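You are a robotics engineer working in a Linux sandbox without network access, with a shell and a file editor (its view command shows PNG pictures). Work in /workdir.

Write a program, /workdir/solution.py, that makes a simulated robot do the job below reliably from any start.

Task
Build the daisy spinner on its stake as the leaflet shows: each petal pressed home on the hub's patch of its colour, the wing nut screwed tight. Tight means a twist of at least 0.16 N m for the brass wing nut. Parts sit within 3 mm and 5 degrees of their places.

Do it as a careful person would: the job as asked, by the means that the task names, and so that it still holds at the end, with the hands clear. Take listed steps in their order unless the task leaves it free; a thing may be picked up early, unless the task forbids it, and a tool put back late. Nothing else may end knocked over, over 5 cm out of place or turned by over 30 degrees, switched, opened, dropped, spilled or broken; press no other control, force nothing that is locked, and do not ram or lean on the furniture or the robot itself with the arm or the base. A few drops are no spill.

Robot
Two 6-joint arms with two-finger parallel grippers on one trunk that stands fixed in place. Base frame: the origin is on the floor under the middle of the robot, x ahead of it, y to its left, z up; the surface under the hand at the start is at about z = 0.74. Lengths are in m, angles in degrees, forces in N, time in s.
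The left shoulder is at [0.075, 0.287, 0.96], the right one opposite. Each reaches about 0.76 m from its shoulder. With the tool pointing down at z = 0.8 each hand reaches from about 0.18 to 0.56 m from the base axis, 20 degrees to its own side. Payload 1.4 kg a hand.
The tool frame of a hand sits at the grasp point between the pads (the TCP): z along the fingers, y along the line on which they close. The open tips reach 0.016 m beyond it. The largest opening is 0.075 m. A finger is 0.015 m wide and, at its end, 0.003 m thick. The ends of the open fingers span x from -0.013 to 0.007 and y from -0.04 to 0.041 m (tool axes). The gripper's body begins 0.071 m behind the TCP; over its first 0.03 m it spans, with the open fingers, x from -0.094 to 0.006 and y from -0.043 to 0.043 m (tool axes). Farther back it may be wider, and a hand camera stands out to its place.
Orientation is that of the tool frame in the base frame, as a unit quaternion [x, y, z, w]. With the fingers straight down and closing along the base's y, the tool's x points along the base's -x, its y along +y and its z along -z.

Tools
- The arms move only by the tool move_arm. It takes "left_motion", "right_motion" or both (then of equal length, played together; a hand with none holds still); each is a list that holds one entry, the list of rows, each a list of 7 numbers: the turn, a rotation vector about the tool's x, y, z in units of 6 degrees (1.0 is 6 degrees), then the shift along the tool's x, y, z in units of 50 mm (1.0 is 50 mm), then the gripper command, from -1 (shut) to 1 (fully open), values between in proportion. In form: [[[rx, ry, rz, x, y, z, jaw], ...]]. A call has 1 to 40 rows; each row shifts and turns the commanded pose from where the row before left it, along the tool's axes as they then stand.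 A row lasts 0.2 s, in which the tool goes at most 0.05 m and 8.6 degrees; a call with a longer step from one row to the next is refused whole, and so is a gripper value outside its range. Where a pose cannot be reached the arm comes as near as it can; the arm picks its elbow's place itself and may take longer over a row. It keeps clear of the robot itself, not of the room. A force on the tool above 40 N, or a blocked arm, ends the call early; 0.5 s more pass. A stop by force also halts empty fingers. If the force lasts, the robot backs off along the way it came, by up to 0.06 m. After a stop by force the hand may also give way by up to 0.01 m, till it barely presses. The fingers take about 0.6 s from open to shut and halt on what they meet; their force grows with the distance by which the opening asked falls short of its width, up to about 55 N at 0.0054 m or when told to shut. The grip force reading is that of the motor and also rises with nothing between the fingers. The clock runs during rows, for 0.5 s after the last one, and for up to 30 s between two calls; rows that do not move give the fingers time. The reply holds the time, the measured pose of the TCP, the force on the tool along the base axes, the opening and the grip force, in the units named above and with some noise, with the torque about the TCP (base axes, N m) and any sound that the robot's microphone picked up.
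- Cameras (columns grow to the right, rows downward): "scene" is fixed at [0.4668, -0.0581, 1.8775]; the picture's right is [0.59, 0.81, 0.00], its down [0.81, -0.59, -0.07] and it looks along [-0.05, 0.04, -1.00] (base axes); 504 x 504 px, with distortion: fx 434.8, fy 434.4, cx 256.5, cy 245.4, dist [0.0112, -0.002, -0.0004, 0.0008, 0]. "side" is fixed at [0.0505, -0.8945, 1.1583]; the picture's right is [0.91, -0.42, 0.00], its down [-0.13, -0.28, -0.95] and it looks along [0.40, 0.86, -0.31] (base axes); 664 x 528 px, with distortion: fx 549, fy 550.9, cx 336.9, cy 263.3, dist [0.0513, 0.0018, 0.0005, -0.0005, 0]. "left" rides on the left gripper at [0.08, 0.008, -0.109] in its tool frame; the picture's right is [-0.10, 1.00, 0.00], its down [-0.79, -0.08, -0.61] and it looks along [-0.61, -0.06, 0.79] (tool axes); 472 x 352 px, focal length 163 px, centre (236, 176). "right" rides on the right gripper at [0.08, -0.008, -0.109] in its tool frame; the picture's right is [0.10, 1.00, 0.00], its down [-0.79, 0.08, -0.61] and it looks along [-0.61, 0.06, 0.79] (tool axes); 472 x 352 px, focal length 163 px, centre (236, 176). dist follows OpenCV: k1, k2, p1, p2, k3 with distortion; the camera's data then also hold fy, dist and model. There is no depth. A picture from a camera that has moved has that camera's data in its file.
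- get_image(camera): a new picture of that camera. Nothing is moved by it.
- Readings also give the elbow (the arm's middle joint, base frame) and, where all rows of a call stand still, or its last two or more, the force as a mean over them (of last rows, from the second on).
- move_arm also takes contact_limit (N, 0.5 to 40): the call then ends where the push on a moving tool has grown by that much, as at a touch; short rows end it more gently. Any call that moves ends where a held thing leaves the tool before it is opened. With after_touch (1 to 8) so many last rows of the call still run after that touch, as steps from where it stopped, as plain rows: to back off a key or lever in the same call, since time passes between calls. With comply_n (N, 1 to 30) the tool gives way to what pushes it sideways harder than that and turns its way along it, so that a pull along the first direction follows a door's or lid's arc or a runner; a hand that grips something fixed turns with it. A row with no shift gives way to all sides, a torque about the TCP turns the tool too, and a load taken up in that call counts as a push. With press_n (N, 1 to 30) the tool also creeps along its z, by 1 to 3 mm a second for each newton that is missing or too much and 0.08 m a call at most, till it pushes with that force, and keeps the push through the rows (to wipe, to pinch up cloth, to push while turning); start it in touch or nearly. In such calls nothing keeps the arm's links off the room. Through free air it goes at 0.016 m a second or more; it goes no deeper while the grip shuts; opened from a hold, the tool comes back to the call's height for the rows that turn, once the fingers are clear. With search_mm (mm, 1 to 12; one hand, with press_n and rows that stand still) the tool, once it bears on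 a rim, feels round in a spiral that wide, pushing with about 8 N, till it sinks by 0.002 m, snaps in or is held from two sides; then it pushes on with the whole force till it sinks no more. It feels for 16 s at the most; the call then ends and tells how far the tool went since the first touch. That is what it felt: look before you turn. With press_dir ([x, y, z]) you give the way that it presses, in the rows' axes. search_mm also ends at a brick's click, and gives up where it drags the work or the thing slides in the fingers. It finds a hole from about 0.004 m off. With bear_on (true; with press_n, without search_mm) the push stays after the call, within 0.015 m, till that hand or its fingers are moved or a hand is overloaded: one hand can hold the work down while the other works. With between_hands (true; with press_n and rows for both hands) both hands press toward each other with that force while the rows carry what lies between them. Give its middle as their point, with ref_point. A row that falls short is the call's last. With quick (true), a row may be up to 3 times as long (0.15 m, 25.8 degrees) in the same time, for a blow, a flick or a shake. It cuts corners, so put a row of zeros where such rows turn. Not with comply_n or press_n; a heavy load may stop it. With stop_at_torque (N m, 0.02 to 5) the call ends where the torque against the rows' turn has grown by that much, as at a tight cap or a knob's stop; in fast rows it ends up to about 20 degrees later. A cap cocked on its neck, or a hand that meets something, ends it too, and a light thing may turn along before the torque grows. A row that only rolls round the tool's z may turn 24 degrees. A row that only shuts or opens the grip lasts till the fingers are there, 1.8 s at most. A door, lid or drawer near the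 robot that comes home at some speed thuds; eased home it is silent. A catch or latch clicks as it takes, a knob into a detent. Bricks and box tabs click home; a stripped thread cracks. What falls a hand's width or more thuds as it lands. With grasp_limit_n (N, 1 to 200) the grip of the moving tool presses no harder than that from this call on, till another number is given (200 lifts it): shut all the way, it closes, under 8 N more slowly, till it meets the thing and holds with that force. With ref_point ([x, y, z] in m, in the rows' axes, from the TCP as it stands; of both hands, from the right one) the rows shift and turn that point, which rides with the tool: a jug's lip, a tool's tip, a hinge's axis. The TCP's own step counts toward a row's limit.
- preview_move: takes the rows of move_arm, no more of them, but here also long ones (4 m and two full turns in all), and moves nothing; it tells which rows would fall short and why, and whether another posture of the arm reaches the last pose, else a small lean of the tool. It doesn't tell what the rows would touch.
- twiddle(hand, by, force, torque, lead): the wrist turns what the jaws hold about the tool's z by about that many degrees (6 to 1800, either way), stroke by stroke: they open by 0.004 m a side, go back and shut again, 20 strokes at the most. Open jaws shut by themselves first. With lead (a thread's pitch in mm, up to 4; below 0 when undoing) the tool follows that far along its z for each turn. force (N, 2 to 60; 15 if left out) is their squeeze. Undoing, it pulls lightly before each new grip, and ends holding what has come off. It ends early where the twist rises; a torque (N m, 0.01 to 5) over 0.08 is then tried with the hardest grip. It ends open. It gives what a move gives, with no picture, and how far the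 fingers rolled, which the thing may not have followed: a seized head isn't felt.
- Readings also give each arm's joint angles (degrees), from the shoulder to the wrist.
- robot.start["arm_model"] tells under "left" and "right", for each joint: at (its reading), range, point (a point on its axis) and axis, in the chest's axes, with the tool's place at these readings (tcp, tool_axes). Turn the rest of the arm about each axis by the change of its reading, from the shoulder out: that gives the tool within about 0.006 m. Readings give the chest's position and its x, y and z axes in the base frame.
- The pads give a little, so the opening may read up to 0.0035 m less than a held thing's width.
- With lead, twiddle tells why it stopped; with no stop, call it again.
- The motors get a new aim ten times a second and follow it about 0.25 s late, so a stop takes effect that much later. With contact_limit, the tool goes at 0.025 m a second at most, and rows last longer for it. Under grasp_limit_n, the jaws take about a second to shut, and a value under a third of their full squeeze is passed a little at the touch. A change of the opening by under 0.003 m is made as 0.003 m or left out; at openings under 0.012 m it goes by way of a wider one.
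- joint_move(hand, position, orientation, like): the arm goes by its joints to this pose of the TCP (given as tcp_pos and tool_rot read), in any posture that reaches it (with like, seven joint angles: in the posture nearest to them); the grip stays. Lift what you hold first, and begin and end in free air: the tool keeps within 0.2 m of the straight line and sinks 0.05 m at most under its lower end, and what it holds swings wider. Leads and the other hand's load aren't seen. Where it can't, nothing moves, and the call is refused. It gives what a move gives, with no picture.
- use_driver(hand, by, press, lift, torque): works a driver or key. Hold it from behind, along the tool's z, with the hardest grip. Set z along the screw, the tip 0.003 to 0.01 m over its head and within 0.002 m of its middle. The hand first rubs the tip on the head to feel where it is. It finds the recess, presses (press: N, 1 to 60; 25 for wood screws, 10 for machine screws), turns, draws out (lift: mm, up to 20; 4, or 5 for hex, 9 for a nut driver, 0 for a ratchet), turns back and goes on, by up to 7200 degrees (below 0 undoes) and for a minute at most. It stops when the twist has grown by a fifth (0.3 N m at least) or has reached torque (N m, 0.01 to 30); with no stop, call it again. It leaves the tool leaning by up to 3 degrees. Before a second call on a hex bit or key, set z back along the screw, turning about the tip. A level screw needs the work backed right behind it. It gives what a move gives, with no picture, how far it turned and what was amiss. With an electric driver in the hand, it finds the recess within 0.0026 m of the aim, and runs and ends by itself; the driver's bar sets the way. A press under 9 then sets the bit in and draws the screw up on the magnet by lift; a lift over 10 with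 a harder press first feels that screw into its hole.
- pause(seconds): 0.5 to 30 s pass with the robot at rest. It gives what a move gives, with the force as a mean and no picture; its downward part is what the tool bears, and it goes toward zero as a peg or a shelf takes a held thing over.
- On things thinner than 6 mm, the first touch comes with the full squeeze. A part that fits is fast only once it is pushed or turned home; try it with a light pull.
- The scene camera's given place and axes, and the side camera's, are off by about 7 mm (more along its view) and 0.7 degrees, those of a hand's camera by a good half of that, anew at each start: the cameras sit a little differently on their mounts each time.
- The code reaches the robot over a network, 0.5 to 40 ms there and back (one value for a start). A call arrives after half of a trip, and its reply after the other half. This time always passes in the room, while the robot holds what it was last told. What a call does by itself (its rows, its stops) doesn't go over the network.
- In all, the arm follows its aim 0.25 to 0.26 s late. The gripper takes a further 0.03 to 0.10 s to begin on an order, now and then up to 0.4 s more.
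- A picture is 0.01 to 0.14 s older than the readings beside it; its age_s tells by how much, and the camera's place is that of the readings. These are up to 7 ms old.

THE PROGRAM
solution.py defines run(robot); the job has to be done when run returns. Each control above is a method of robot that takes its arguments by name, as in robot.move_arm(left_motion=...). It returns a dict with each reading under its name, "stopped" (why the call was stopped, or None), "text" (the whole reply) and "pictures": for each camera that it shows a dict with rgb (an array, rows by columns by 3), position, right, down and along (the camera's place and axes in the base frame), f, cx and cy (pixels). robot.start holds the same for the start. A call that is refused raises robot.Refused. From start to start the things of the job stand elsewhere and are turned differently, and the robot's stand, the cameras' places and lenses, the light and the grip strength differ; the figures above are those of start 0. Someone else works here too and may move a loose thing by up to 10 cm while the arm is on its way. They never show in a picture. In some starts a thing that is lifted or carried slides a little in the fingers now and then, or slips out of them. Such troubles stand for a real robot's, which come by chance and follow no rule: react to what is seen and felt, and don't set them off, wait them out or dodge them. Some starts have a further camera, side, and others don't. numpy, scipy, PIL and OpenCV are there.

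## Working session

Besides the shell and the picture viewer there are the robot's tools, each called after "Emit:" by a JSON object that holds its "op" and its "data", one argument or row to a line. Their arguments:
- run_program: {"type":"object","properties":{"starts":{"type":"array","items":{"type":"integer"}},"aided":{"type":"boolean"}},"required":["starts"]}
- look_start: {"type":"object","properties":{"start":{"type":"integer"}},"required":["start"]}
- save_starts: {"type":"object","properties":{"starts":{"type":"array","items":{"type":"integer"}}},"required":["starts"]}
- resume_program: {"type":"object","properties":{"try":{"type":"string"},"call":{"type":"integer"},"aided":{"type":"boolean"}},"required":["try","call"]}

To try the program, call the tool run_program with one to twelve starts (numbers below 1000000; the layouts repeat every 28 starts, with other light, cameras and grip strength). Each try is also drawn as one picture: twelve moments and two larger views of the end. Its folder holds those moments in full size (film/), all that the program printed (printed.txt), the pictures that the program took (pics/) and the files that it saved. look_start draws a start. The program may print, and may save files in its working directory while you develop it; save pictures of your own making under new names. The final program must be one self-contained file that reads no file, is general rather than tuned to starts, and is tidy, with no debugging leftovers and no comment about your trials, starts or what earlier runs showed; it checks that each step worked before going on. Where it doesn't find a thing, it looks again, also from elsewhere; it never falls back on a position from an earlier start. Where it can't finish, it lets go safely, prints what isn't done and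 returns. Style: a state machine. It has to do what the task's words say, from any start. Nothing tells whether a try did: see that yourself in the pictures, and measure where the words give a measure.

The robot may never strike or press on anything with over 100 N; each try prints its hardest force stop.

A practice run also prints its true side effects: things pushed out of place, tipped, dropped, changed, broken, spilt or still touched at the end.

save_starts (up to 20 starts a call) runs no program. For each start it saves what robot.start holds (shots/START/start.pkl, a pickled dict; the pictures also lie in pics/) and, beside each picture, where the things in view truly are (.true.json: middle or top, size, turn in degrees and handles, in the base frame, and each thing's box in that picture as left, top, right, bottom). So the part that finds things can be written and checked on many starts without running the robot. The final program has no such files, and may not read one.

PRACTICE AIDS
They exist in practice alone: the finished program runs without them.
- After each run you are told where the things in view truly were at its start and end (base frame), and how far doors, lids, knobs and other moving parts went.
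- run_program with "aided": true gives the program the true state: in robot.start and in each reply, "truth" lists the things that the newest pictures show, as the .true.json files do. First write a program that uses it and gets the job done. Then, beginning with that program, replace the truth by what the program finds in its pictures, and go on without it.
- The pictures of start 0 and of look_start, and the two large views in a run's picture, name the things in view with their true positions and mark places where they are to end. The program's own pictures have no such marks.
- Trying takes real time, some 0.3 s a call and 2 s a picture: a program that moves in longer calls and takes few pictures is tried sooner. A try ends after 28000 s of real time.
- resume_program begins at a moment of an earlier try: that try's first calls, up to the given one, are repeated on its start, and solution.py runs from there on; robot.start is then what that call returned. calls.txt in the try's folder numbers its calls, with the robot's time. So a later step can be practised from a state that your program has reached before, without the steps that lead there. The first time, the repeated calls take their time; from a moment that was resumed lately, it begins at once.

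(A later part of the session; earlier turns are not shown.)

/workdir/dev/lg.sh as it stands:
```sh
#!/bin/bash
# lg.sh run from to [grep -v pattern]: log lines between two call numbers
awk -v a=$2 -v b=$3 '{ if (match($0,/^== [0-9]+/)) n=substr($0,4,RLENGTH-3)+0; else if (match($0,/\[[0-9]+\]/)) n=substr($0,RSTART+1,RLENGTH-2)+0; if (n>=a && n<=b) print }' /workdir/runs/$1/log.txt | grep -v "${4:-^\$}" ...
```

Emit:
{"op": "run_program", "data": {
  "starts": [0,3,5,7,8,9,11,14,15,18],
  "aided": true
}}

```text
start 0: the program ran to its end; ended at 1290 s after 949 calls; force stops 0; side effects: none; picture: runs/042_start0/film.png
truly, at the start (base frame, m): spinner hub middle [0.299, 0.151, 0.752], turned -141.0 degrees; daisy centre middle [0.432, -0.106, 0.748], turned 140.0 degrees; red petal middle [0.607, -0.091, 0.748], turned 127.0 degrees; orange petal middle [0.548, 0.245, 0.771], turned 25.0 degrees; yellow petal middle [0.332, -0.228, 0.748], turned 65.0 degrees; green petal middle [0.604, 0.093, 0.748], turned 137.0 degrees; blue petal middle [0.646, -0.323, 0.748], turned 137.0 degrees; purple petal middle [0.483, 0.251, 0.771], turned 145.0 degrees; brass wing nut middle [0.469, 0.051, 0.748], turned 112.0 degrees; spinner stake middle [0.408, 0.0, 0.787], turned -90.0 degrees; right petal rack middle [0.517, -0.266, 0.754], turned -87.0 degrees; left petal rack middle [0.484, 0.242, 0.754], turned 85.0 degrees
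truly, at the end (base frame, m): spinner hub middle [0.524, 0.0, 0.788], turned -19.0 degrees; daisy centre middle [0.524, 0.0, 0.808], turned -43.0 degrees; red petal middle [0.597, -0.027, 0.795], turned -20.0 degrees; orange petal middle [0.583, 0.05, 0.795], turned -18.0 degrees; yellow petal middle [0.509, 0.075, 0.796], turned -19.0 degrees; green petal middle [0.45, 0.024, 0.795], turned -18.0 degrees; blue petal middle [0.464, -0.049, 0.795], turned -20.0 degrees; purple petal middle [0.539, -0.076, 0.795], turned -21.0 degrees; brass wing nut middle [0.524, 0.0, 0.83], turned -19.0 degrees
[134] take: the fingers did not get down beside the red
[359] turn_hub: the fingertips did not get down between the patches
[948] the daisy spinner is built
y -2/0/1/0 o -1/-1/0/1 r -0/-2/0/-1 p -1/0/0/-2 b -1/-2/0/-1 g -0/1/0/1 nutz 0
cpu 64 mem 325

start 3: the program ran to its end; ended at 249 s after 149 calls; force stops 0; side effects: none; picture: runs/042_start3/film.png
truly, at the start (base frame, m): spinner hub middle [0.441, 0.007, 0.752], turned -6.0 degrees; daisy centre middle [0.484, 0.207, 0.748], turned 176.0 degrees; red petal middle [0.422, -0.207, 0.768], turned -80.0 degrees; orange petal middle [0.29, 0.371, 0.748], turned 132.0 degrees; yellow petal middle [0.262, 0.017, 0.748], turned -173.0 degrees; green petal middle [0.589, 0.344, 0.748], turned -103.0 degrees; blue petal middle [0.257, -0.156, 0.748], turned -34.0 degrees; purple petal middle [0.361, 0.21, 0.748], turned 89.0 degrees; brass wing nut middle [0.215, 0.171, 0.748], turned 179.0 degrees; spinner stake middle [0.357, 0.1, 0.787], turned -90.0 degrees; right petal rack middle [0.478, -0.159, 0.754], turned -55.0 degrees; left petal rack middle [0.472, 0.346, 0.754], turned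 85.0 degrees
truly, at the end (base frame, m): spinner hub middle [0.441, 0.007, 0.752], turned -6.0 degrees; daisy centre middle [0.484, 0.207, 0.748], turned 176.0 degrees; red petal middle [0.422, -0.207, 0.768], turned -80.0 degrees; orange petal middle [0.29, 0.371, 0.748], turned 132.0 degrees; yellow petal middle [0.262, 0.017, 0.748], turned -173.0 degrees; green petal middle [0.589, 0.344, 0.748], turned -103.0 degrees; blue petal middle [0.257, -0.156, 0.748], turned -34.0 degrees; purple petal middle [0.361, 0.21, 0.748], turned 89.0 degrees; brass wing nut middle [0.215, 0.171, 0.748], turned 179.0 degrees; left petal rack middle [0.472, 0.346, 0.754], turned 85.0 degrees
[65] push: there is no free way for the left arm
[72] push: there is no free way for the left arm
[81] push: there is no free way for the left arm
[88] push: there is no free way for the left arm
[95] decide: there is no way to get hold of the nut
[101] push: there is no free way for the left arm
[108] decide: there is no way to get hold of the nut
[114] push: there is no free way for the left arm
[121] decide: there is no way to get hold of the nut
[127] push: there is no free way for the left arm
[134] decide: there is no way to get hold of the nut
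[140] decide: there is no way to get hold of the nut
[146] push: there is no free way for the left arm
[148] not done: not built in are hub, yellow, orange, red, purple, blue, green, centre, nut
y 4/159/-11/-167 o 128/336/-11/138 r -75/-215/9/-74 p -296/9/-11/95 b 162/-53/-11/-28 g -190/-351/-11/-97 nutz -82
cpu 90 mem 322

start 5: the program ran to its end; ended at 1086 s after 794 calls; force stops 0; side effects: none; picture: runs/042_start5/film.png
truly, at the start (base frame, m): spinner hub middle [0.376, 0.385, 0.752], turned -170.0 degrees; daisy centre middle [0.332, 0.004, 0.748], turned 20.0 degrees; red petal middle [0.386, 0.001, 0.75], turned 140.0 degrees; orange petal middle [0.61, 0.319, 0.771], turned -3.0 degrees; yellow petal middle [0.363, -0.247, 0.749], turned -10.0 degrees; green petal middle [0.505, 0.387, 0.771], turned -123.0 degrees; blue petal middle [0.615, 0.002, 0.748], turned 106.0 degrees; purple petal middle [0.556, 0.354, 0.771], turned 117.0 degrees; brass wing nut middle [0.558, 0.155, 0.748], turned -81.0 degrees; right petal rack middle [0.442, -0.155, 0.754], turned -101.0 degrees; spinner stake middle [0.457, 0.1, 0.787], turned -90.0 degrees; left petal rack middle [0.552, 0.346, 0.754], turned 57.0 degrees
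truly, at the end (base frame, m): spinner hub middle [0.574, 0.1, 0.788], turned 0.0 degrees; daisy centre middle [0.574, 0.1, 0.808], turned -36.0 degrees; red petal middle [0.652, 0.099, 0.795], turned -1.0 degrees; orange petal middle [0.613, 0.166, 0.795], turned 1.0 degrees; yellow petal middle [0.534, 0.166, 0.795], turned 0.0 degrees; green petal middle [0.496, 0.1, 0.795], turned -1.0 degrees; blue petal middle [0.535, 0.033, 0.795], turned 1.0 degrees; purple petal middle [0.613, 0.033, 0.795], turned 0.0 degrees; brass wing nut middle [0.573, 0.1, 0.83], turned 29.0 degrees; left petal rack middle [0.55, 0.347, 0.754], turned 57.0 degrees
[793] the daisy spinner is built
y -1/2/0/0 o -1/-1/0/1 r 0/-1/0/-1 p -0/0/0/0 b -0/-0/0/1 g -0/0/0/-1 nutz 0
cpu 69 mem 322

start 7: the program ran to its end; ended at 1165 s after 787 calls; force stops 0; side effects: none; picture: runs/042_start7/film.png
truly, at the start (base frame, m): spinner hub middle [0.257, 0.066, 0.752], turned -114.0 degrees; daisy centre middle [0.483, -0.022, 0.748], turned -46.0 degrees; red petal middle [0.583, 0.104, 0.749], turned 2.0 degrees; orange petal middle [0.331, 0.36, 0.771], turned 74.0 degrees; yellow petal middle [0.477, 0.264, 0.748], turned -45.0 degrees; green petal middle [0.241, 0.273, 0.771], turned -46.0 degrees; blue petal middle [0.552, -0.216, 0.748], turned 129.0 degrees; purple petal middle [0.285, 0.315, 0.771], turned -166.0 degrees; brass wing nut middle [0.446, -0.176, 0.748], turned -5.0 degrees; spinner stake middle [0.394, 0.041, 0.787], turned -45.0 degrees; left petal rack middle [0.292, 0.31, 0.754], turned 134.0 degrees; right petal rack middle [0.622, -0.057, 0.754], turned -45.0 degrees; daisy spinner leaflet middle [0.691, 0.294, 0.873], turned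 -46.0 degrees
truly, at the end (base frame, m): spinner hub middle [0.477, 0.123, 0.788], turned -30.0 degrees; daisy centre middle [0.477, 0.123, 0.808], turned -97.0 degrees; red petal middle [0.545, 0.084, 0.795], turned -30.0 degrees; orange petal middle [0.545, 0.16, 0.795], turned -30.0 degrees; yellow petal middle [0.472, 0.2, 0.796], turned -26.0 degrees; green petal middle [0.41, 0.162, 0.796], turned -30.0 degrees; blue petal middle [0.411, 0.083, 0.795], turned -26.0 degrees; purple petal middle [0.481, 0.046, 0.794], turned -27.0 degrees; brass wing nut middle [0.477, 0.123, 0.83], turned 89.0 degrees; clay pot middle [0.297, 0.764, 0.795], turned -45.0 degrees; left petal rack middle [0.29, 0.309, 0.754], turned 133.0 degrees
[140] take: the left arm was stopped: stopped in row 6 (left hand): the held thing left the tool; the commanded pose is now the measured one
[153] take: the left arm was stopped: out of reach
[458] build_petal: the left arm was stopped: stopped in row 10 (left hand): the held thing left the tool; the commanded pose is now the measured one
[786] the daisy spinner is built
y -1/5/1/4 o -1/-2/0/0 r 0/0/0/0 p -1/4/-1/3 b -1/2/0/4 g -0/-0/1/0 nutz 0
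cpu 63 mem 324

start 8: the program ran to its end; ended at 1371 s after 1010 calls; force stops 0; side effects: none; picture: runs/042_start8/film.png
truly, at the start (base frame, m): spinner hub middle [0.35, 0.201, 0.752], turned -98.0 degrees; daisy centre middle [0.427, 0.002, 0.748], turned 167.0 degrees; red petal middle [0.394, -0.033, 0.748], turned 176.0 degrees; orange petal middle [0.674, 0.215, 0.748], turned -96.0 degrees; yellow petal middle [0.354, -0.222, 0.754], turned 57.0 degrees; green petal middle [0.361, 0.387, 0.751], turned -28.0 degrees; blue petal middle [0.581, -0.201, 0.75], turned -27.0 degrees; purple petal middle [0.497, 0.358, 0.771], turned 136.0 degrees; brass wing nut middle [0.668, 0.125, 0.748], turned -47.0 degrees; spinner stake middle [0.458, 0.1, 0.787], turned -90.0 degrees; right petal rack middle [0.444, -0.164, 0.754], turned -74.0 degrees; left petal rack middle [0.496, 0.35, 0.754], turned 76.0 degrees
truly, at the end (base frame, m): spinner hub middle [0.574, 0.1, 0.788], turned 7.0 degrees; daisy centre middle [0.575, 0.1, 0.808], turned 146.0 degrees; red petal middle [0.652, 0.11, 0.795], turned 8.0 degrees; orange petal middle [0.606, 0.17, 0.795], turned 7.0 degrees; yellow petal middle [0.528, 0.161, 0.795], turned 6.0 degrees; green petal middle [0.497, 0.09, 0.795], turned 7.0 degrees; blue petal middle [0.545, 0.028, 0.795], turned 9.0 degrees; purple petal middle [0.622, 0.039, 0.795], turned 7.0 degrees; brass wing nut middle [0.575, 0.1, 0.83], turned -16.0 degrees; left petal rack middle [0.496, 0.35, 0.754], turned 76.0 degrees
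[475] take: the right arm was stopped: stopped in row 6 (right hand): the held thing left the tool; the commanded pose is now the measured one
[674] build_petal: the green petal did not go over its pegs
[1009] the daisy spinner is built
y -2/0/0/-1 o -1/-2/0/0 r 1/0/0/1 p -0/2/0/0 b -0/1/0/2 g -0/1/0/0 nutz 0
cpu 76 mem 323

start 9: the program ran to its end; ended at 1239 s after 879 calls; force stops 0; side effects: none; picture: runs/042_start9/film.png
truly, at the start (base frame, m): spinner hub middle [0.321, 0.382, 0.752], turned -47.0 degrees; daisy centre middle [0.617, 0.02, 0.748], turned -84.0 degrees; red petal middle [0.638, -0.017, 0.748], turned -122.0 degrees; orange petal middle [0.688, 0.379, 0.748], turned -180.0 degrees; yellow petal middle [0.542, 0.233, 0.748], turned 105.0 degrees; green petal middle [0.47, 0.453, 0.771], turned -101.0 degrees; blue petal middle [0.383, 0.013, 0.748], turned 128.0 degrees; purple petal middle [0.676, 0.234, 0.748], turned 16.0 degrees; brass wing nut middle [0.385, 0.28, 0.748], turned 0.0 degrees; spinner stake middle [0.457, 0.15, 0.787], turned -90.0 degrees; right petal rack middle [0.48, -0.107, 0.754], turned -109.0 degrees; left petal rack middle [0.529, 0.432, 0.754], turned 79.0 degrees
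truly, at the end (base frame, m): spinner hub middle [0.573, 0.15, 0.788], turned 10.0 degrees; daisy centre middle [0.573, 0.15, 0.808], turned -78.0 degrees; red petal middle [0.65, 0.164, 0.795], turned 11.0 degrees; orange petal middle [0.601, 0.222, 0.795], turned 10.0 degrees; yellow petal middle [0.523, 0.209, 0.795], turned 10.0 degrees; green petal middle [0.497, 0.137, 0.795], turned 10.0 degrees; blue petal middle [0.545, 0.078, 0.796], turned 9.0 degrees; purple petal middle [0.622, 0.09, 0.795], turned 8.0 degrees; brass wing nut middle [0.573, 0.15, 0.83], turned 15.0 degrees; left petal rack middle [0.527, 0.432, 0.754], turned 78.0 degrees
[620] take: the right arm was stopped: stopped in row 3 (right hand): the held thing left the tool; the commanded pose is now the measured one
[623] carry: the nut has slipped out of the fingers
[827] tighten: the left arm was stopped: stopped in row 1 (left hand): the held thing left the tool; the commanded pose is now the measured one
[850] tighten: the left arm was stopped: stopped in row 1 (left hand): the held thing left the tool; the commanded pose is now the measured one
[878] the daisy spinner is built
y -1/0/0/0 o -1/-2/0/0 r 0/0/0/1 p -1/-1/0/-2 b -1/-2/1/-1 g -1/-0/0/0 nutz 0
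cpu 73 mem 327

start 11: the program ran to its end; ended at 1237 s after 870 calls; force stops 0; side effects: none; picture: runs/042_start11/film.png
truly, at the start (base frame, m): spinner hub middle [0.287, 0.107, 0.752], turned 136.0 degrees; daisy centre middle [0.277, -0.123, 0.748], turned 97.0 degrees; red petal middle [0.592, -0.019, 0.748], turned 101.0 degrees; orange petal middle [0.522, 0.256, 0.771], turned 25.0 degrees; yellow petal middle [0.238, -0.153, 0.749], turned -47.0 degrees; green petal middle [0.288, 0.262, 0.748], turned -129.0 degrees; blue petal middle [0.435, -0.093, 0.749], turned -155.0 degrees; purple petal middle [0.422, 0.095, 0.749], turned 178.0 degrees; brass wing nut middle [0.26, -0.302, 0.748], turned 49.0 degrees; spinner stake middle [0.358, 0.0, 0.787], turned -90.0 degrees; right petal rack middle [0.45, -0.23, 0.754], turned -90.0 degrees; left petal rack middle [0.459, 0.253, 0.754], turned 85.0 degrees
truly, at the end (base frame, m): spinner hub middle [0.474, -0.001, 0.788], turned -24.0 degrees; daisy centre middle [0.474, 0.0, 0.808], turned 56.0 degrees; red petal middle [0.545, -0.032, 0.795], turned -24.0 degrees; orange petal middle [0.537, 0.044, 0.795], turned -23.0 degrees; yellow petal middle [0.467, 0.076, 0.795], turned -26.0 degrees; green petal middle [0.403, 0.032, 0.795], turned -24.0 degrees; blue petal middle [0.41, -0.044, 0.795], turned -25.0 degrees; purple petal middle [0.482, -0.077, 0.795], turned -26.0 degrees; brass wing nut middle [0.474, 0.0, 0.83], turned 150.0 degrees; left petal rack middle [0.457, 0.254, 0.754], turned 85.0 degrees
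[869] the daisy spinner is built
y -1/-1/0/-2 o -1/-1/0/1 r -1/1/0/0 p -2/0/0/-2 b -1/-3/0/-1 g 0/-1/0/0 nutz 0
cpu 55 mem 327

start 14: the program ran to its end; ended at 373 s after 246 calls; force stops 0; side effects: none; picture: runs/042_start14/film.png
truly, at the start (base frame, m): spinner hub middle [0.351, 0.3, 0.752], turned 54.0 degrees; daisy centre middle [0.365, -0.057, 0.748], turned -101.0 degrees; red petal middle [0.323, -0.069, 0.748], turned 116.0 degrees; orange petal middle [0.684, 0.106, 0.748], turned 165.0 degrees; yellow petal middle [0.399, -0.237, 0.76], turned -106.0 degrees; green petal middle [0.554, 0.404, 0.75], turned 108.0 degrees; blue petal middle [0.544, -0.267, 0.75], turned 77.0 degrees; purple petal middle [0.546, 0.143, 0.748], turned 67.0 degrees; brass wing nut middle [0.538, -0.077, 0.748], turned 49.0 degrees; right petal rack middle [0.413, -0.195, 0.754], turned -92.0 degrees; spinner stake middle [0.458, 0.05, 0.787], turned -90.0 degrees; left petal rack middle [0.543, 0.305, 0.754], turned 101.0 degrees
truly, at the end (base frame, m): spinner hub middle [0.351, 0.3, 0.752], turned 54.0 degrees; daisy centre middle [0.365, -0.057, 0.748], turned -101.0 degrees; red petal middle [0.323, -0.069, 0.748], turned 116.0 degrees; orange petal middle [0.7, 0.078, 0.748], turned 111.0 degrees; yellow petal middle [0.399, -0.237, 0.76], turned -106.0 degrees; green petal middle [0.554, 0.404, 0.75], turned 108.0 degrees; blue petal middle [0.544, -0.267, 0.75], turned 77.0 degrees; purple petal middle [0.39, 0.129, 0.748], turned 120.0 degrees; brass wing nut middle [0.413, -0.391, 0.748], turned -4.0 degrees
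[92] take: the left arm was stopped: stopped in row 1 (left hand): the held thing left the tool; the commanded pose is now the measured one
[111] take: the right arm was stopped: stopped in row 4 (right hand): the held thing left the tool; the commanded pose is now the measured one
[114] carry: the nut has slipped out of the fingers
[186] take: the left arm was stopped: stopped in row 1 (left hand): the held thing left the tool; the commanded pose is now the measured one
[195] decide: there is no way to get hold of the orange
[201] decide: there is no way to get hold of the orange
[207] decide: there is no way to get hold of the orange
[213] decide: there is no way to get hold of the orange
[219] decide: there is no way to get hold of the orange
[225] decide: there is no way to get hold of the orange
[231] decide: there is no way to get hold of the orange
[237] decide: there is no way to get hold of the orange
[243] decide: there is no way to get hold of the orange
[245] not done: not built in are hub, yellow, orange, red, purple, blue, green, centre, nut
y -182/529/1/-160 o -423/-229/-11/57 r -393/-194/-11/62 p -21/-166/-11/66 b 518/-54/-9/23 g -281/103/-9/54 nutz -82
cpu 48 mem 320

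start 15: the program ran to its end; ended at 2929 s after 2408 calls; force stops 0; side effects: none; picture: runs/042_start15/film.png
truly, at the start (base frame, m): spinner hub middle [0.379, 0.274, 0.752], turned -48.0 degrees; daisy centre middle [0.337, -0.106, 0.748], turned 163.0 degrees; red petal middle [0.623, -0.096, 0.748], turned 36.0 degrees; orange petal middle [0.693, 0.04, 0.748], turned 1.0 degrees; yellow petal middle [0.385, -0.289, 0.748], turned 80.0 degrees; green petal middle [0.586, 0.295, 0.749], turned 163.0 degrees; blue petal middle [0.371, -0.173, 0.748], turned 100.0 degrees; purple petal middle [0.405, 0.089, 0.748], turned -126.0 degrees; brass wing nut middle [0.478, -0.081, 0.748], turned 28.0 degrees; spinner stake middle [0.458, 0.0, 0.787], turned -90.0 degrees; right petal rack middle [0.55, -0.23, 0.754], turned -90.0 degrees; left petal rack middle [0.592, 0.21, 0.754], turned 66.0 degrees
truly, at the end (base frame, m): spinner hub middle [0.575, 0.001, 0.788], turned -120.0 degrees; daisy centre middle [0.337, -0.106, 0.748], turned 163.0 degrees; red petal middle [0.535, -0.066, 0.793], turned -122.0 degrees; orange petal middle [0.614, -0.067, 0.792], turned -119.0 degrees; yellow petal middle [0.653, 0.004, 0.795], turned -117.0 degrees; green petal middle [0.586, 0.295, 0.749], turned 163.0 degrees; blue petal middle [0.371, -0.173, 0.748], turned 100.0 degrees; purple petal middle [0.443, -0.339, 0.748], turned -148.0 degrees; brass wing nut middle [0.55, -0.34, 0.752], turned 121.0 degrees
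[439] build_petal: the hub was not seen where it should be
[489] build_petal: the hub was not seen where it should be
[2407] not done: not built in are purple, blue, green, centre, nut
y 0/3/0/3 o 0/-0/-3/1 r 0/-1/-2/-2 p 54/340/-47/-28 b -127/264/-47/-140 g 182/137/-46/-77 nutz -78
cpu 246 mem 314

start 18: the program ran to its end; ended at 951 s after 645 calls; force stops 0; side effects: none; picture: runs/042_start18/film.png
truly, at the start (base frame, m): spinner hub middle [0.3, 0.164, 0.752], turned -154.0 degrees; daisy centre middle [0.242, -0.219, 0.748], turned 137.0 degrees; red petal middle [0.379, -0.305, 0.748], turned -66.0 degrees; orange petal middle [0.558, 0.326, 0.756], turned -145.0 degrees; yellow petal middle [0.31, -0.146, 0.748], turned -155.0 degrees; green petal middle [0.304, 0.342, 0.748], turned -70.0 degrees; blue petal middle [0.555, -0.119, 0.748], turned -114.0 degrees; purple petal middle [0.465, 0.138, 0.749], turned 180.0 degrees; brass wing nut middle [0.401, -0.051, 0.748], turned -9.0 degrees; spinner stake middle [0.358, 0.05, 0.787], turned -90.0 degrees; right petal rack middle [0.465, -0.211, 0.754], turned -81.0 degrees; left petal rack middle [0.461, 0.303, 0.754], turned 89.0 degrees
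truly, at the end (base frame, m): spinner hub middle [0.474, 0.05, 0.788], turned -5.0 degrees; daisy centre middle [0.474, 0.05, 0.808], turned -160.0 degrees; red petal middle [0.551, 0.044, 0.795], turned -4.0 degrees; orange petal middle [0.519, 0.112, 0.795], turned -5.0 degrees; yellow petal middle [0.439, 0.119, 0.795], turned -4.0 degrees; green petal middle [0.396, 0.056, 0.796], turned -5.0 degrees; blue petal middle [0.428, -0.013, 0.796], turned -5.0 degrees; purple petal middle [0.508, -0.02, 0.795], turned -5.0 degrees; brass wing nut middle [0.473, 0.05, 0.83], turned 150.0 degrees; left petal rack middle [0.461, 0.303, 0.754], turned 89.0 degrees
[93] carry: the left arm was stopped: stopped in row 5 (left hand): the held thing left the tool; the commanded pose is now the measured one
[644] the daisy spinner is built
y -1/3/0/1 o -1/-1/0/0 r -1/1/0/1 p -0/1/0/0 b -0/-2/1/0 g 0/1/1/0 nutz 0
cpu 47 mem 319
```

```bash
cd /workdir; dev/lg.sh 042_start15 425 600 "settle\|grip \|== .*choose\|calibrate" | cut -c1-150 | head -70
```

```text
 [429] sight purple [-146.3 0. -13. 407.5 130.8 741.6] -> [-146.6 1.3 -14.6 412. 130.8 745.4] 
 [431] sight purple [-146.6 1.3 -14.6 412. 130.8 745.4] -> [-146.4 0.1 -11.9 410.1 130.1 746.4] 
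 [432] down miss [0.1 -0.5 0.9] F[-0. 0. -0.]
 [433] sight purple [-146.4 0.1 -11.9 410.1 130.1 746.4] -> [-146.4 0.6 -12.3 409.9 130.4 746.4] 
 [436] check_hold -> 0.8481 chg [0.8 -1.7 -0.5 -0.5 0.3 -0.8] plan [0.8 -1.7 -0.5 -0.7 0.3 -0.4] w13.3
== 436 t563 cpu41 carry purple right
 [436] best_put right G(p-38 [1. -0. 7.] o28) False -> ([-179.9 -0.4 -3. 546. -6.1 789.4],None) 
== 436 t563 cpu41 build_petal purple right
 [439] check_hold -> 0.7894 chg [-0.1 -0.1 0.1 0. -0. -0. ] plan [0.7 -1.7 -0.4 -0.6 0.3 -0.4] w13.3
[439] build_petal: the hub was not seen where it should be
== 439 t565 cpu42 recover purple right
== 440 t566 cpu42 carry purple aside right
 [440] best_put right G(p-38 [1. -0. 7.] o28) True ((right,[177.6 37.2 175.1 535.1 -7.3 808.6])) -> ([150. 0. 0. 489.4 -369.5 744.5],[150. 0. -13. 489
 [443] check_hold -> 0.8065 chg [-0. 0.1 0.1 -0. -0.1 0.1] plan [0.7 -1.7 -0.3 -0.7 0.2 -0.3] w13.3
 [443] bare ((.,[150.3 -0.2 0.1 490.6 -370.4 794.8])) -> True 
 [445] down miss [-1.7 0.2 0.5] F[-0. 0. 2.]
== 447 t578 cpu43 study purple right
 [453] update purple -> 0.8001 [152.9 0. -13. 485.5 -364.1 741.6]
 [453] update blue -> 0.8167 [-22.9 0. -13. 324.5 -162.5 741.6]
 [453] update nut -> 0.8381 [120.4 0. 0. 545.2 -349.3 740. ]
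== 453 t587 cpu44 decide purple right
 [453] best_take [152.9 0. -13. 485.5 -364.1 741.6] False ((right,[177.6 37.2 175.1 535.1 -7.3 808.6])) -> (2.713,right,G(p-36 [0. 0. 6.] o28),[152.9 
== 453 t587 cpu44 take purple right
 [456] sight purple [152.9 0. -13. 485.5 -364.1 741.6] -> [152.9 0.5 -11.7 488.4 -365.3 739. ] 
 [458] sight purple [152.9 0.5 -11.7 488.4 -365.3 739. ] -> [152.8 0.6 -12.1 488.9 -365.5 738.7] 
 [459] down miss [-0.9 -0.4 0.4] F[-1. 0. 2.]
 [460] sight purple [152.8 0.6 -12.1 488.9 -365.5 738.7] -> [152.8 0.6 -12.1 488.9 -365.5 738.8] 
 [463] check_hold -> 0.845 chg [-0.1 -0.8 -0.5 -0. -0. 0.5] plan [-0.1 -0.8 -0.5 -0.7 -0. 1.4] w13.3
== 463 t597 cpu44 carry purple right
 [463] best_put right G(p-37 [1. 0. 5.] o28) False ((right,[177.6 37.2 175.1 535.1 -7.3 808.6])) -> ([180. 0. 0. 494. -345. 744.5],[180. 0. -13. 494. 
 [466] check_hold -> 0.8199 chg [-0.2 0. -0. -0.1 0.1 -0.1] plan [-0.3 -0.8 -0.6 -0.7 0.1 1.4] w13.3
 [466] bare ((.,[179.6 0. -0.2 494. -344.7 794.1])) -> True 
 [468] down miss [-0.9 0.5 0.3] F[0. 0. 4.]
== 470 t606 cpu46 study purple right
 [476] update purple -> 0.8372 [-178.2 0. -13. 488.4 -342.1 741.6]
 [476] update blue -> 0.8318 [-22.3 0. -13. 324.4 -163.5 741.6]
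 [476] update nut -> 0.8317 [120.2 0. 0. 544.1 -349.8 740. ]
== 476 t615 cpu47 decide purple right
 [476] best_take [-178.2 0. -13. 488.4 -342.1 741.6] False ((right,[177.6 37.2 175.1 535.1 -7.3 808.6])) -> (2.713,right,G(p-36 [0. 0. 6.] o28),[-178.
== 476 t615 cpu47 take purple right
 [479] sight purple [-178.2 0. -13. 488.4 -342.1 741.6] -> [-177.8 0.6 -11.7 491.4 -341.3 739.4] 
 [481] sight purple [-177.8 0.6 -11.7 491.4 -341.3 739.4] -> [-177.9 0.7 -12.2 492. -341.1 738.7] 
 [482] down miss [-1.3 0.2 0.4] F[-1. -1. 4.]
 [483] sight purple [-177.9 0.7 -12.2 492. -341.1 738.7] -> [-177.8 0.7 -12.2 492.1 -341.1 738.9] 
 [486] check_hold -> 0.7503 chg [1.9 -2. -0.6 0.2 0.3 -0.7] plan [1.9 -2. -0.6 -1.3 0.3 0.5] w13.3
== 486 t626 cpu47 carry purple right
 [486] best_put right G(p-38 [2. -0. 6.] o28) False ((right,[177.6 37.2 175.1 535.1 -7.3 808.6])) -> ([-179.9 -0.4 -3. 546. -6.1 789.4],None) 
== 486 t626 cpu48 build_petal purple right
 [489] check_hold -> 0.7918 chg [-0.6 0. 0.1 -0.6 0. -0.3] plan [1.3 -1.9 -0.5 -1.8 0.4 0.2] w13.3
[489] build_petal: the hub was not seen where it should be
== 489 t632 cpu48 recover purple right
== 489 t632 cpu48 carry purple aside right
 [489] best_put right G(p-38 [2. -0. 6.] o28) True ((right,[177.6 37.2 175.1 535.1 -7.3 808.6]),(right,[177. 37.5 173.8 534.3 -7.5 807.6])) -> ([150. 
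 [492] check_hold -> 0.8241 chg [-0. -0.1 0.1 0. -0.1 -0. ] plan [1.2 -2. -0.4 -1.8 0.2 0.2] w13.3
 [492] bare ((.,[150.1 -0.2 0.1 489.7 -370.8 793.5])) -> True 
 [494] down miss [-0.6 0.7 0.3] F[-0. -0. 0.]
== 496 t644 cpu50 study purple right
 [502] update purple -> 0.8034 [154.7 0. -13. 485. -363.2 741.6]
 [502] update blue -> 0.7808 [-20.6 0. -13. 323.8 -165. 741.6]
 [502] update nut -> 0.8447 [120.3 0. 0. 544.9 -349.2 740. ]
== 502 t653 cpu51 decide purple right
 [502] best_take [154.7 0. -13. 485. -363.2 741.6] False ((right,[177.6 37.2 175.1 535.1 -7.3 808.6]),(right,[177. 37.5 173.8 534.3 -7.5 807.6])) -> (
== 502 t653 cpu51 take purple right
 [505] sight purple [154.7 0. -13. 485. -363.2 741.6] -> [154.5 0.5 -11.7 488.1 -364.4 739.2] 
 [507] sight purple [154.5 0.5 -11.7 488.1 -364.4 739.2] -> [154.5 0.9 -12.6 489. -364.8 738.8] 
 [508] down miss [-1.2 0.8 0.3] F[-2. -0. 6.]
 [509] sight purple [154.5 0.9 -12.6 489. -364.8 738.8] -> [154.7 0.6 -12.3 488.5 -364.3 739. ] 
 [512] check_hold -> 0.8353 chg [0.3 -1. -0.7 0.1 0. -0.9] plan [0.3 -1. -0.7 -0.6 0. 0.5] w13.3
== 512 t663 cpu51 carry purple right
 [512] best_put right G(p-37 [1. 0. 6.] o28) False ((right,[177.6 37.2 175.1 535.1 -7.3 808.6]),(right,[177. 37.5 173.8 534.3 -7.5 807.6])) -> ([150. 
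```

```bash
cd /workdir && grep -h "SEAT" runs/042_start{7,0,8,15}/log.txt | sed 's/  */ /g' | tr '\n' ';'
```

```text
 SEAT yellow [ 0.7 1.1 -4.3 0. -0.2 -0. ]; SEAT orange [ 0.7 -0.9 -0.1 -0.3 0.2 0.1]; SEAT red [ 1.6 -0.8 -0.1 -0.7 0.2 -0.1]; SEAT purple [ 1.9 -0.9 2.8 -0.4 -0.1 0.3]; SEAT blue [ 1.2 -1.1 3.2 -0.4 0.1 0.1]; SEAT green [ 0.5 1.2 0.1 -0.4 0.1 0.1]; SEAT yellow [-0.1 -0.3 0.2 -0.5 -0.1 0.2]; SEAT orange [ 0.5 -0.6 1.7 -0.5 0.1 0.3]; SEAT red [ 2.1 -1. -1. -0.4 0.5 0.2]; SEAT purple [ 1.5 -0.6 -1.6 -0.5 0.1 0.2]; SEAT blue [ 1.4 -0.7 -1. -0.5 0.1 0.3]; SEAT green [ 1.8 -0.4 0.9 -0.4 0.3 0.2]; SEAT yellow [-0.3 0.3 -1.5 -0.4 0. 0.2]; SEAT orange [-0. -0.1 -0.3 -0.4 0.2 0.1]; SEAT red [-0.2 -0.1 1.3 -0.4 -0.1 0.2]; SEAT purple [ 0.3 -0.6 -0. -0.2 0.3 0.2]; SEAT blue [ 0.5 -0.2 2. -0.2 -0.2 0.2]; SEAT green [ 0.3 -0.2 -0.7 -0.4 0.2 -0.1]; SEAT yellow [ 0.5 -0.1 2.7 -0.4 0.2 0.3]; SEAT orange [ 0.4 -0.3 0.8 -0.3 -0. 0.4]; SEAT red [ 0.8 -0.1 -1.4 -0.3 0.2 0.4];
```

```bash
cd /workdir && wc -l src/* dev/*.py && cat dev/build.sh dev/dev.sh
```

```text
    96 src/a_geom.py
    68 src/b_kin.py
   129 src/c_shape.py
   124 src/d_things.py
   256 src/e_vision.py
   206 src/f_arm.py
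   472 src/g_plan.py
   217 src/h_scene.py
   136 src/i_body.py
   121 src/j_spinner.py
   151 src/k_hands.py
   273 src/l_build.py
   306 src/m_job.py
   125 dev/ba.py
    30 dev/c1.py
    26 dev/c2.py
    30 dev/calerr.py
     5 dev/calerr2.py
    45 dev/calerr3.py
    38 dev/calfinger.py
    25 dev/calhub.py
    41 dev/calnut.py
    41 dev/calpetal.py
    25 dev/colstat.py
     9 dev/crops.py
    30 dev/d.py
     7 dev/ed.py
   104 dev/fit0.py
    20 dev/fric.py
    32 dev/h.py
    29 dev/kin0.py
    42 dev/lib.py
    11 dev/mont.py
   144 dev/ph.py
    18 dev/ph2.py
    23 dev/pic.py
    70 dev/probe.py
    98 dev/r.py
     2 dev/sh.py
    38 dev/shapes.py
     8 dev/showlog.py
    17 dev/stiff.py
    11 dev/stiff2.py
    17 dev/t1.py
    15 dev/t10.py
    16 dev/t11.py
    10 dev/t12.py
    15 dev/t13.py
    22 dev/t14.py
    12 dev/t15.py
    12 dev/t16.py
    14 dev/t17.py
     9 dev/t18.py
     9 dev/t2.py
    10 dev/t3.py
     9 dev/t4.py
    20 dev/t5.py
    29 dev/t6.py
    11 dev/t7.py
     3 dev/t8.py
    10 dev/t9.py
    10 dev/t_mount.py
    34 dev/t_plan.py
    17 dev/t_plan2.py
    18 dev/t_plan3.py
    24 dev/t_plan4.py
    14 dev/t_reach.py
    30 dev/t_see.py
    23 dev/t_sim.py
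    33 dev/test_hub.py
     7 dev/vk.py
  4152 total
#!/bin/bash
# concatenates src into solution.py
cd /workdir; python3 - <<'P'
import glob
open('solution.py','w').write('\n\n\n'.join(open(f).read().strip('\n') for f in sorted(glob.glob('src/*.py')))+'\n')
P
python3 -c "exec(open('/workdir/solution.py').read())" && wc -l solution.py
#!/bin/bash
echo "exec(open('/workdir/dev/r.py').read())" > /workdir/solution.py; [ -n "$1" ] && echo "$1" >> /workdir/solution.py; cd /workdir; python3 -c "exec(open('solution.py').read())"
```

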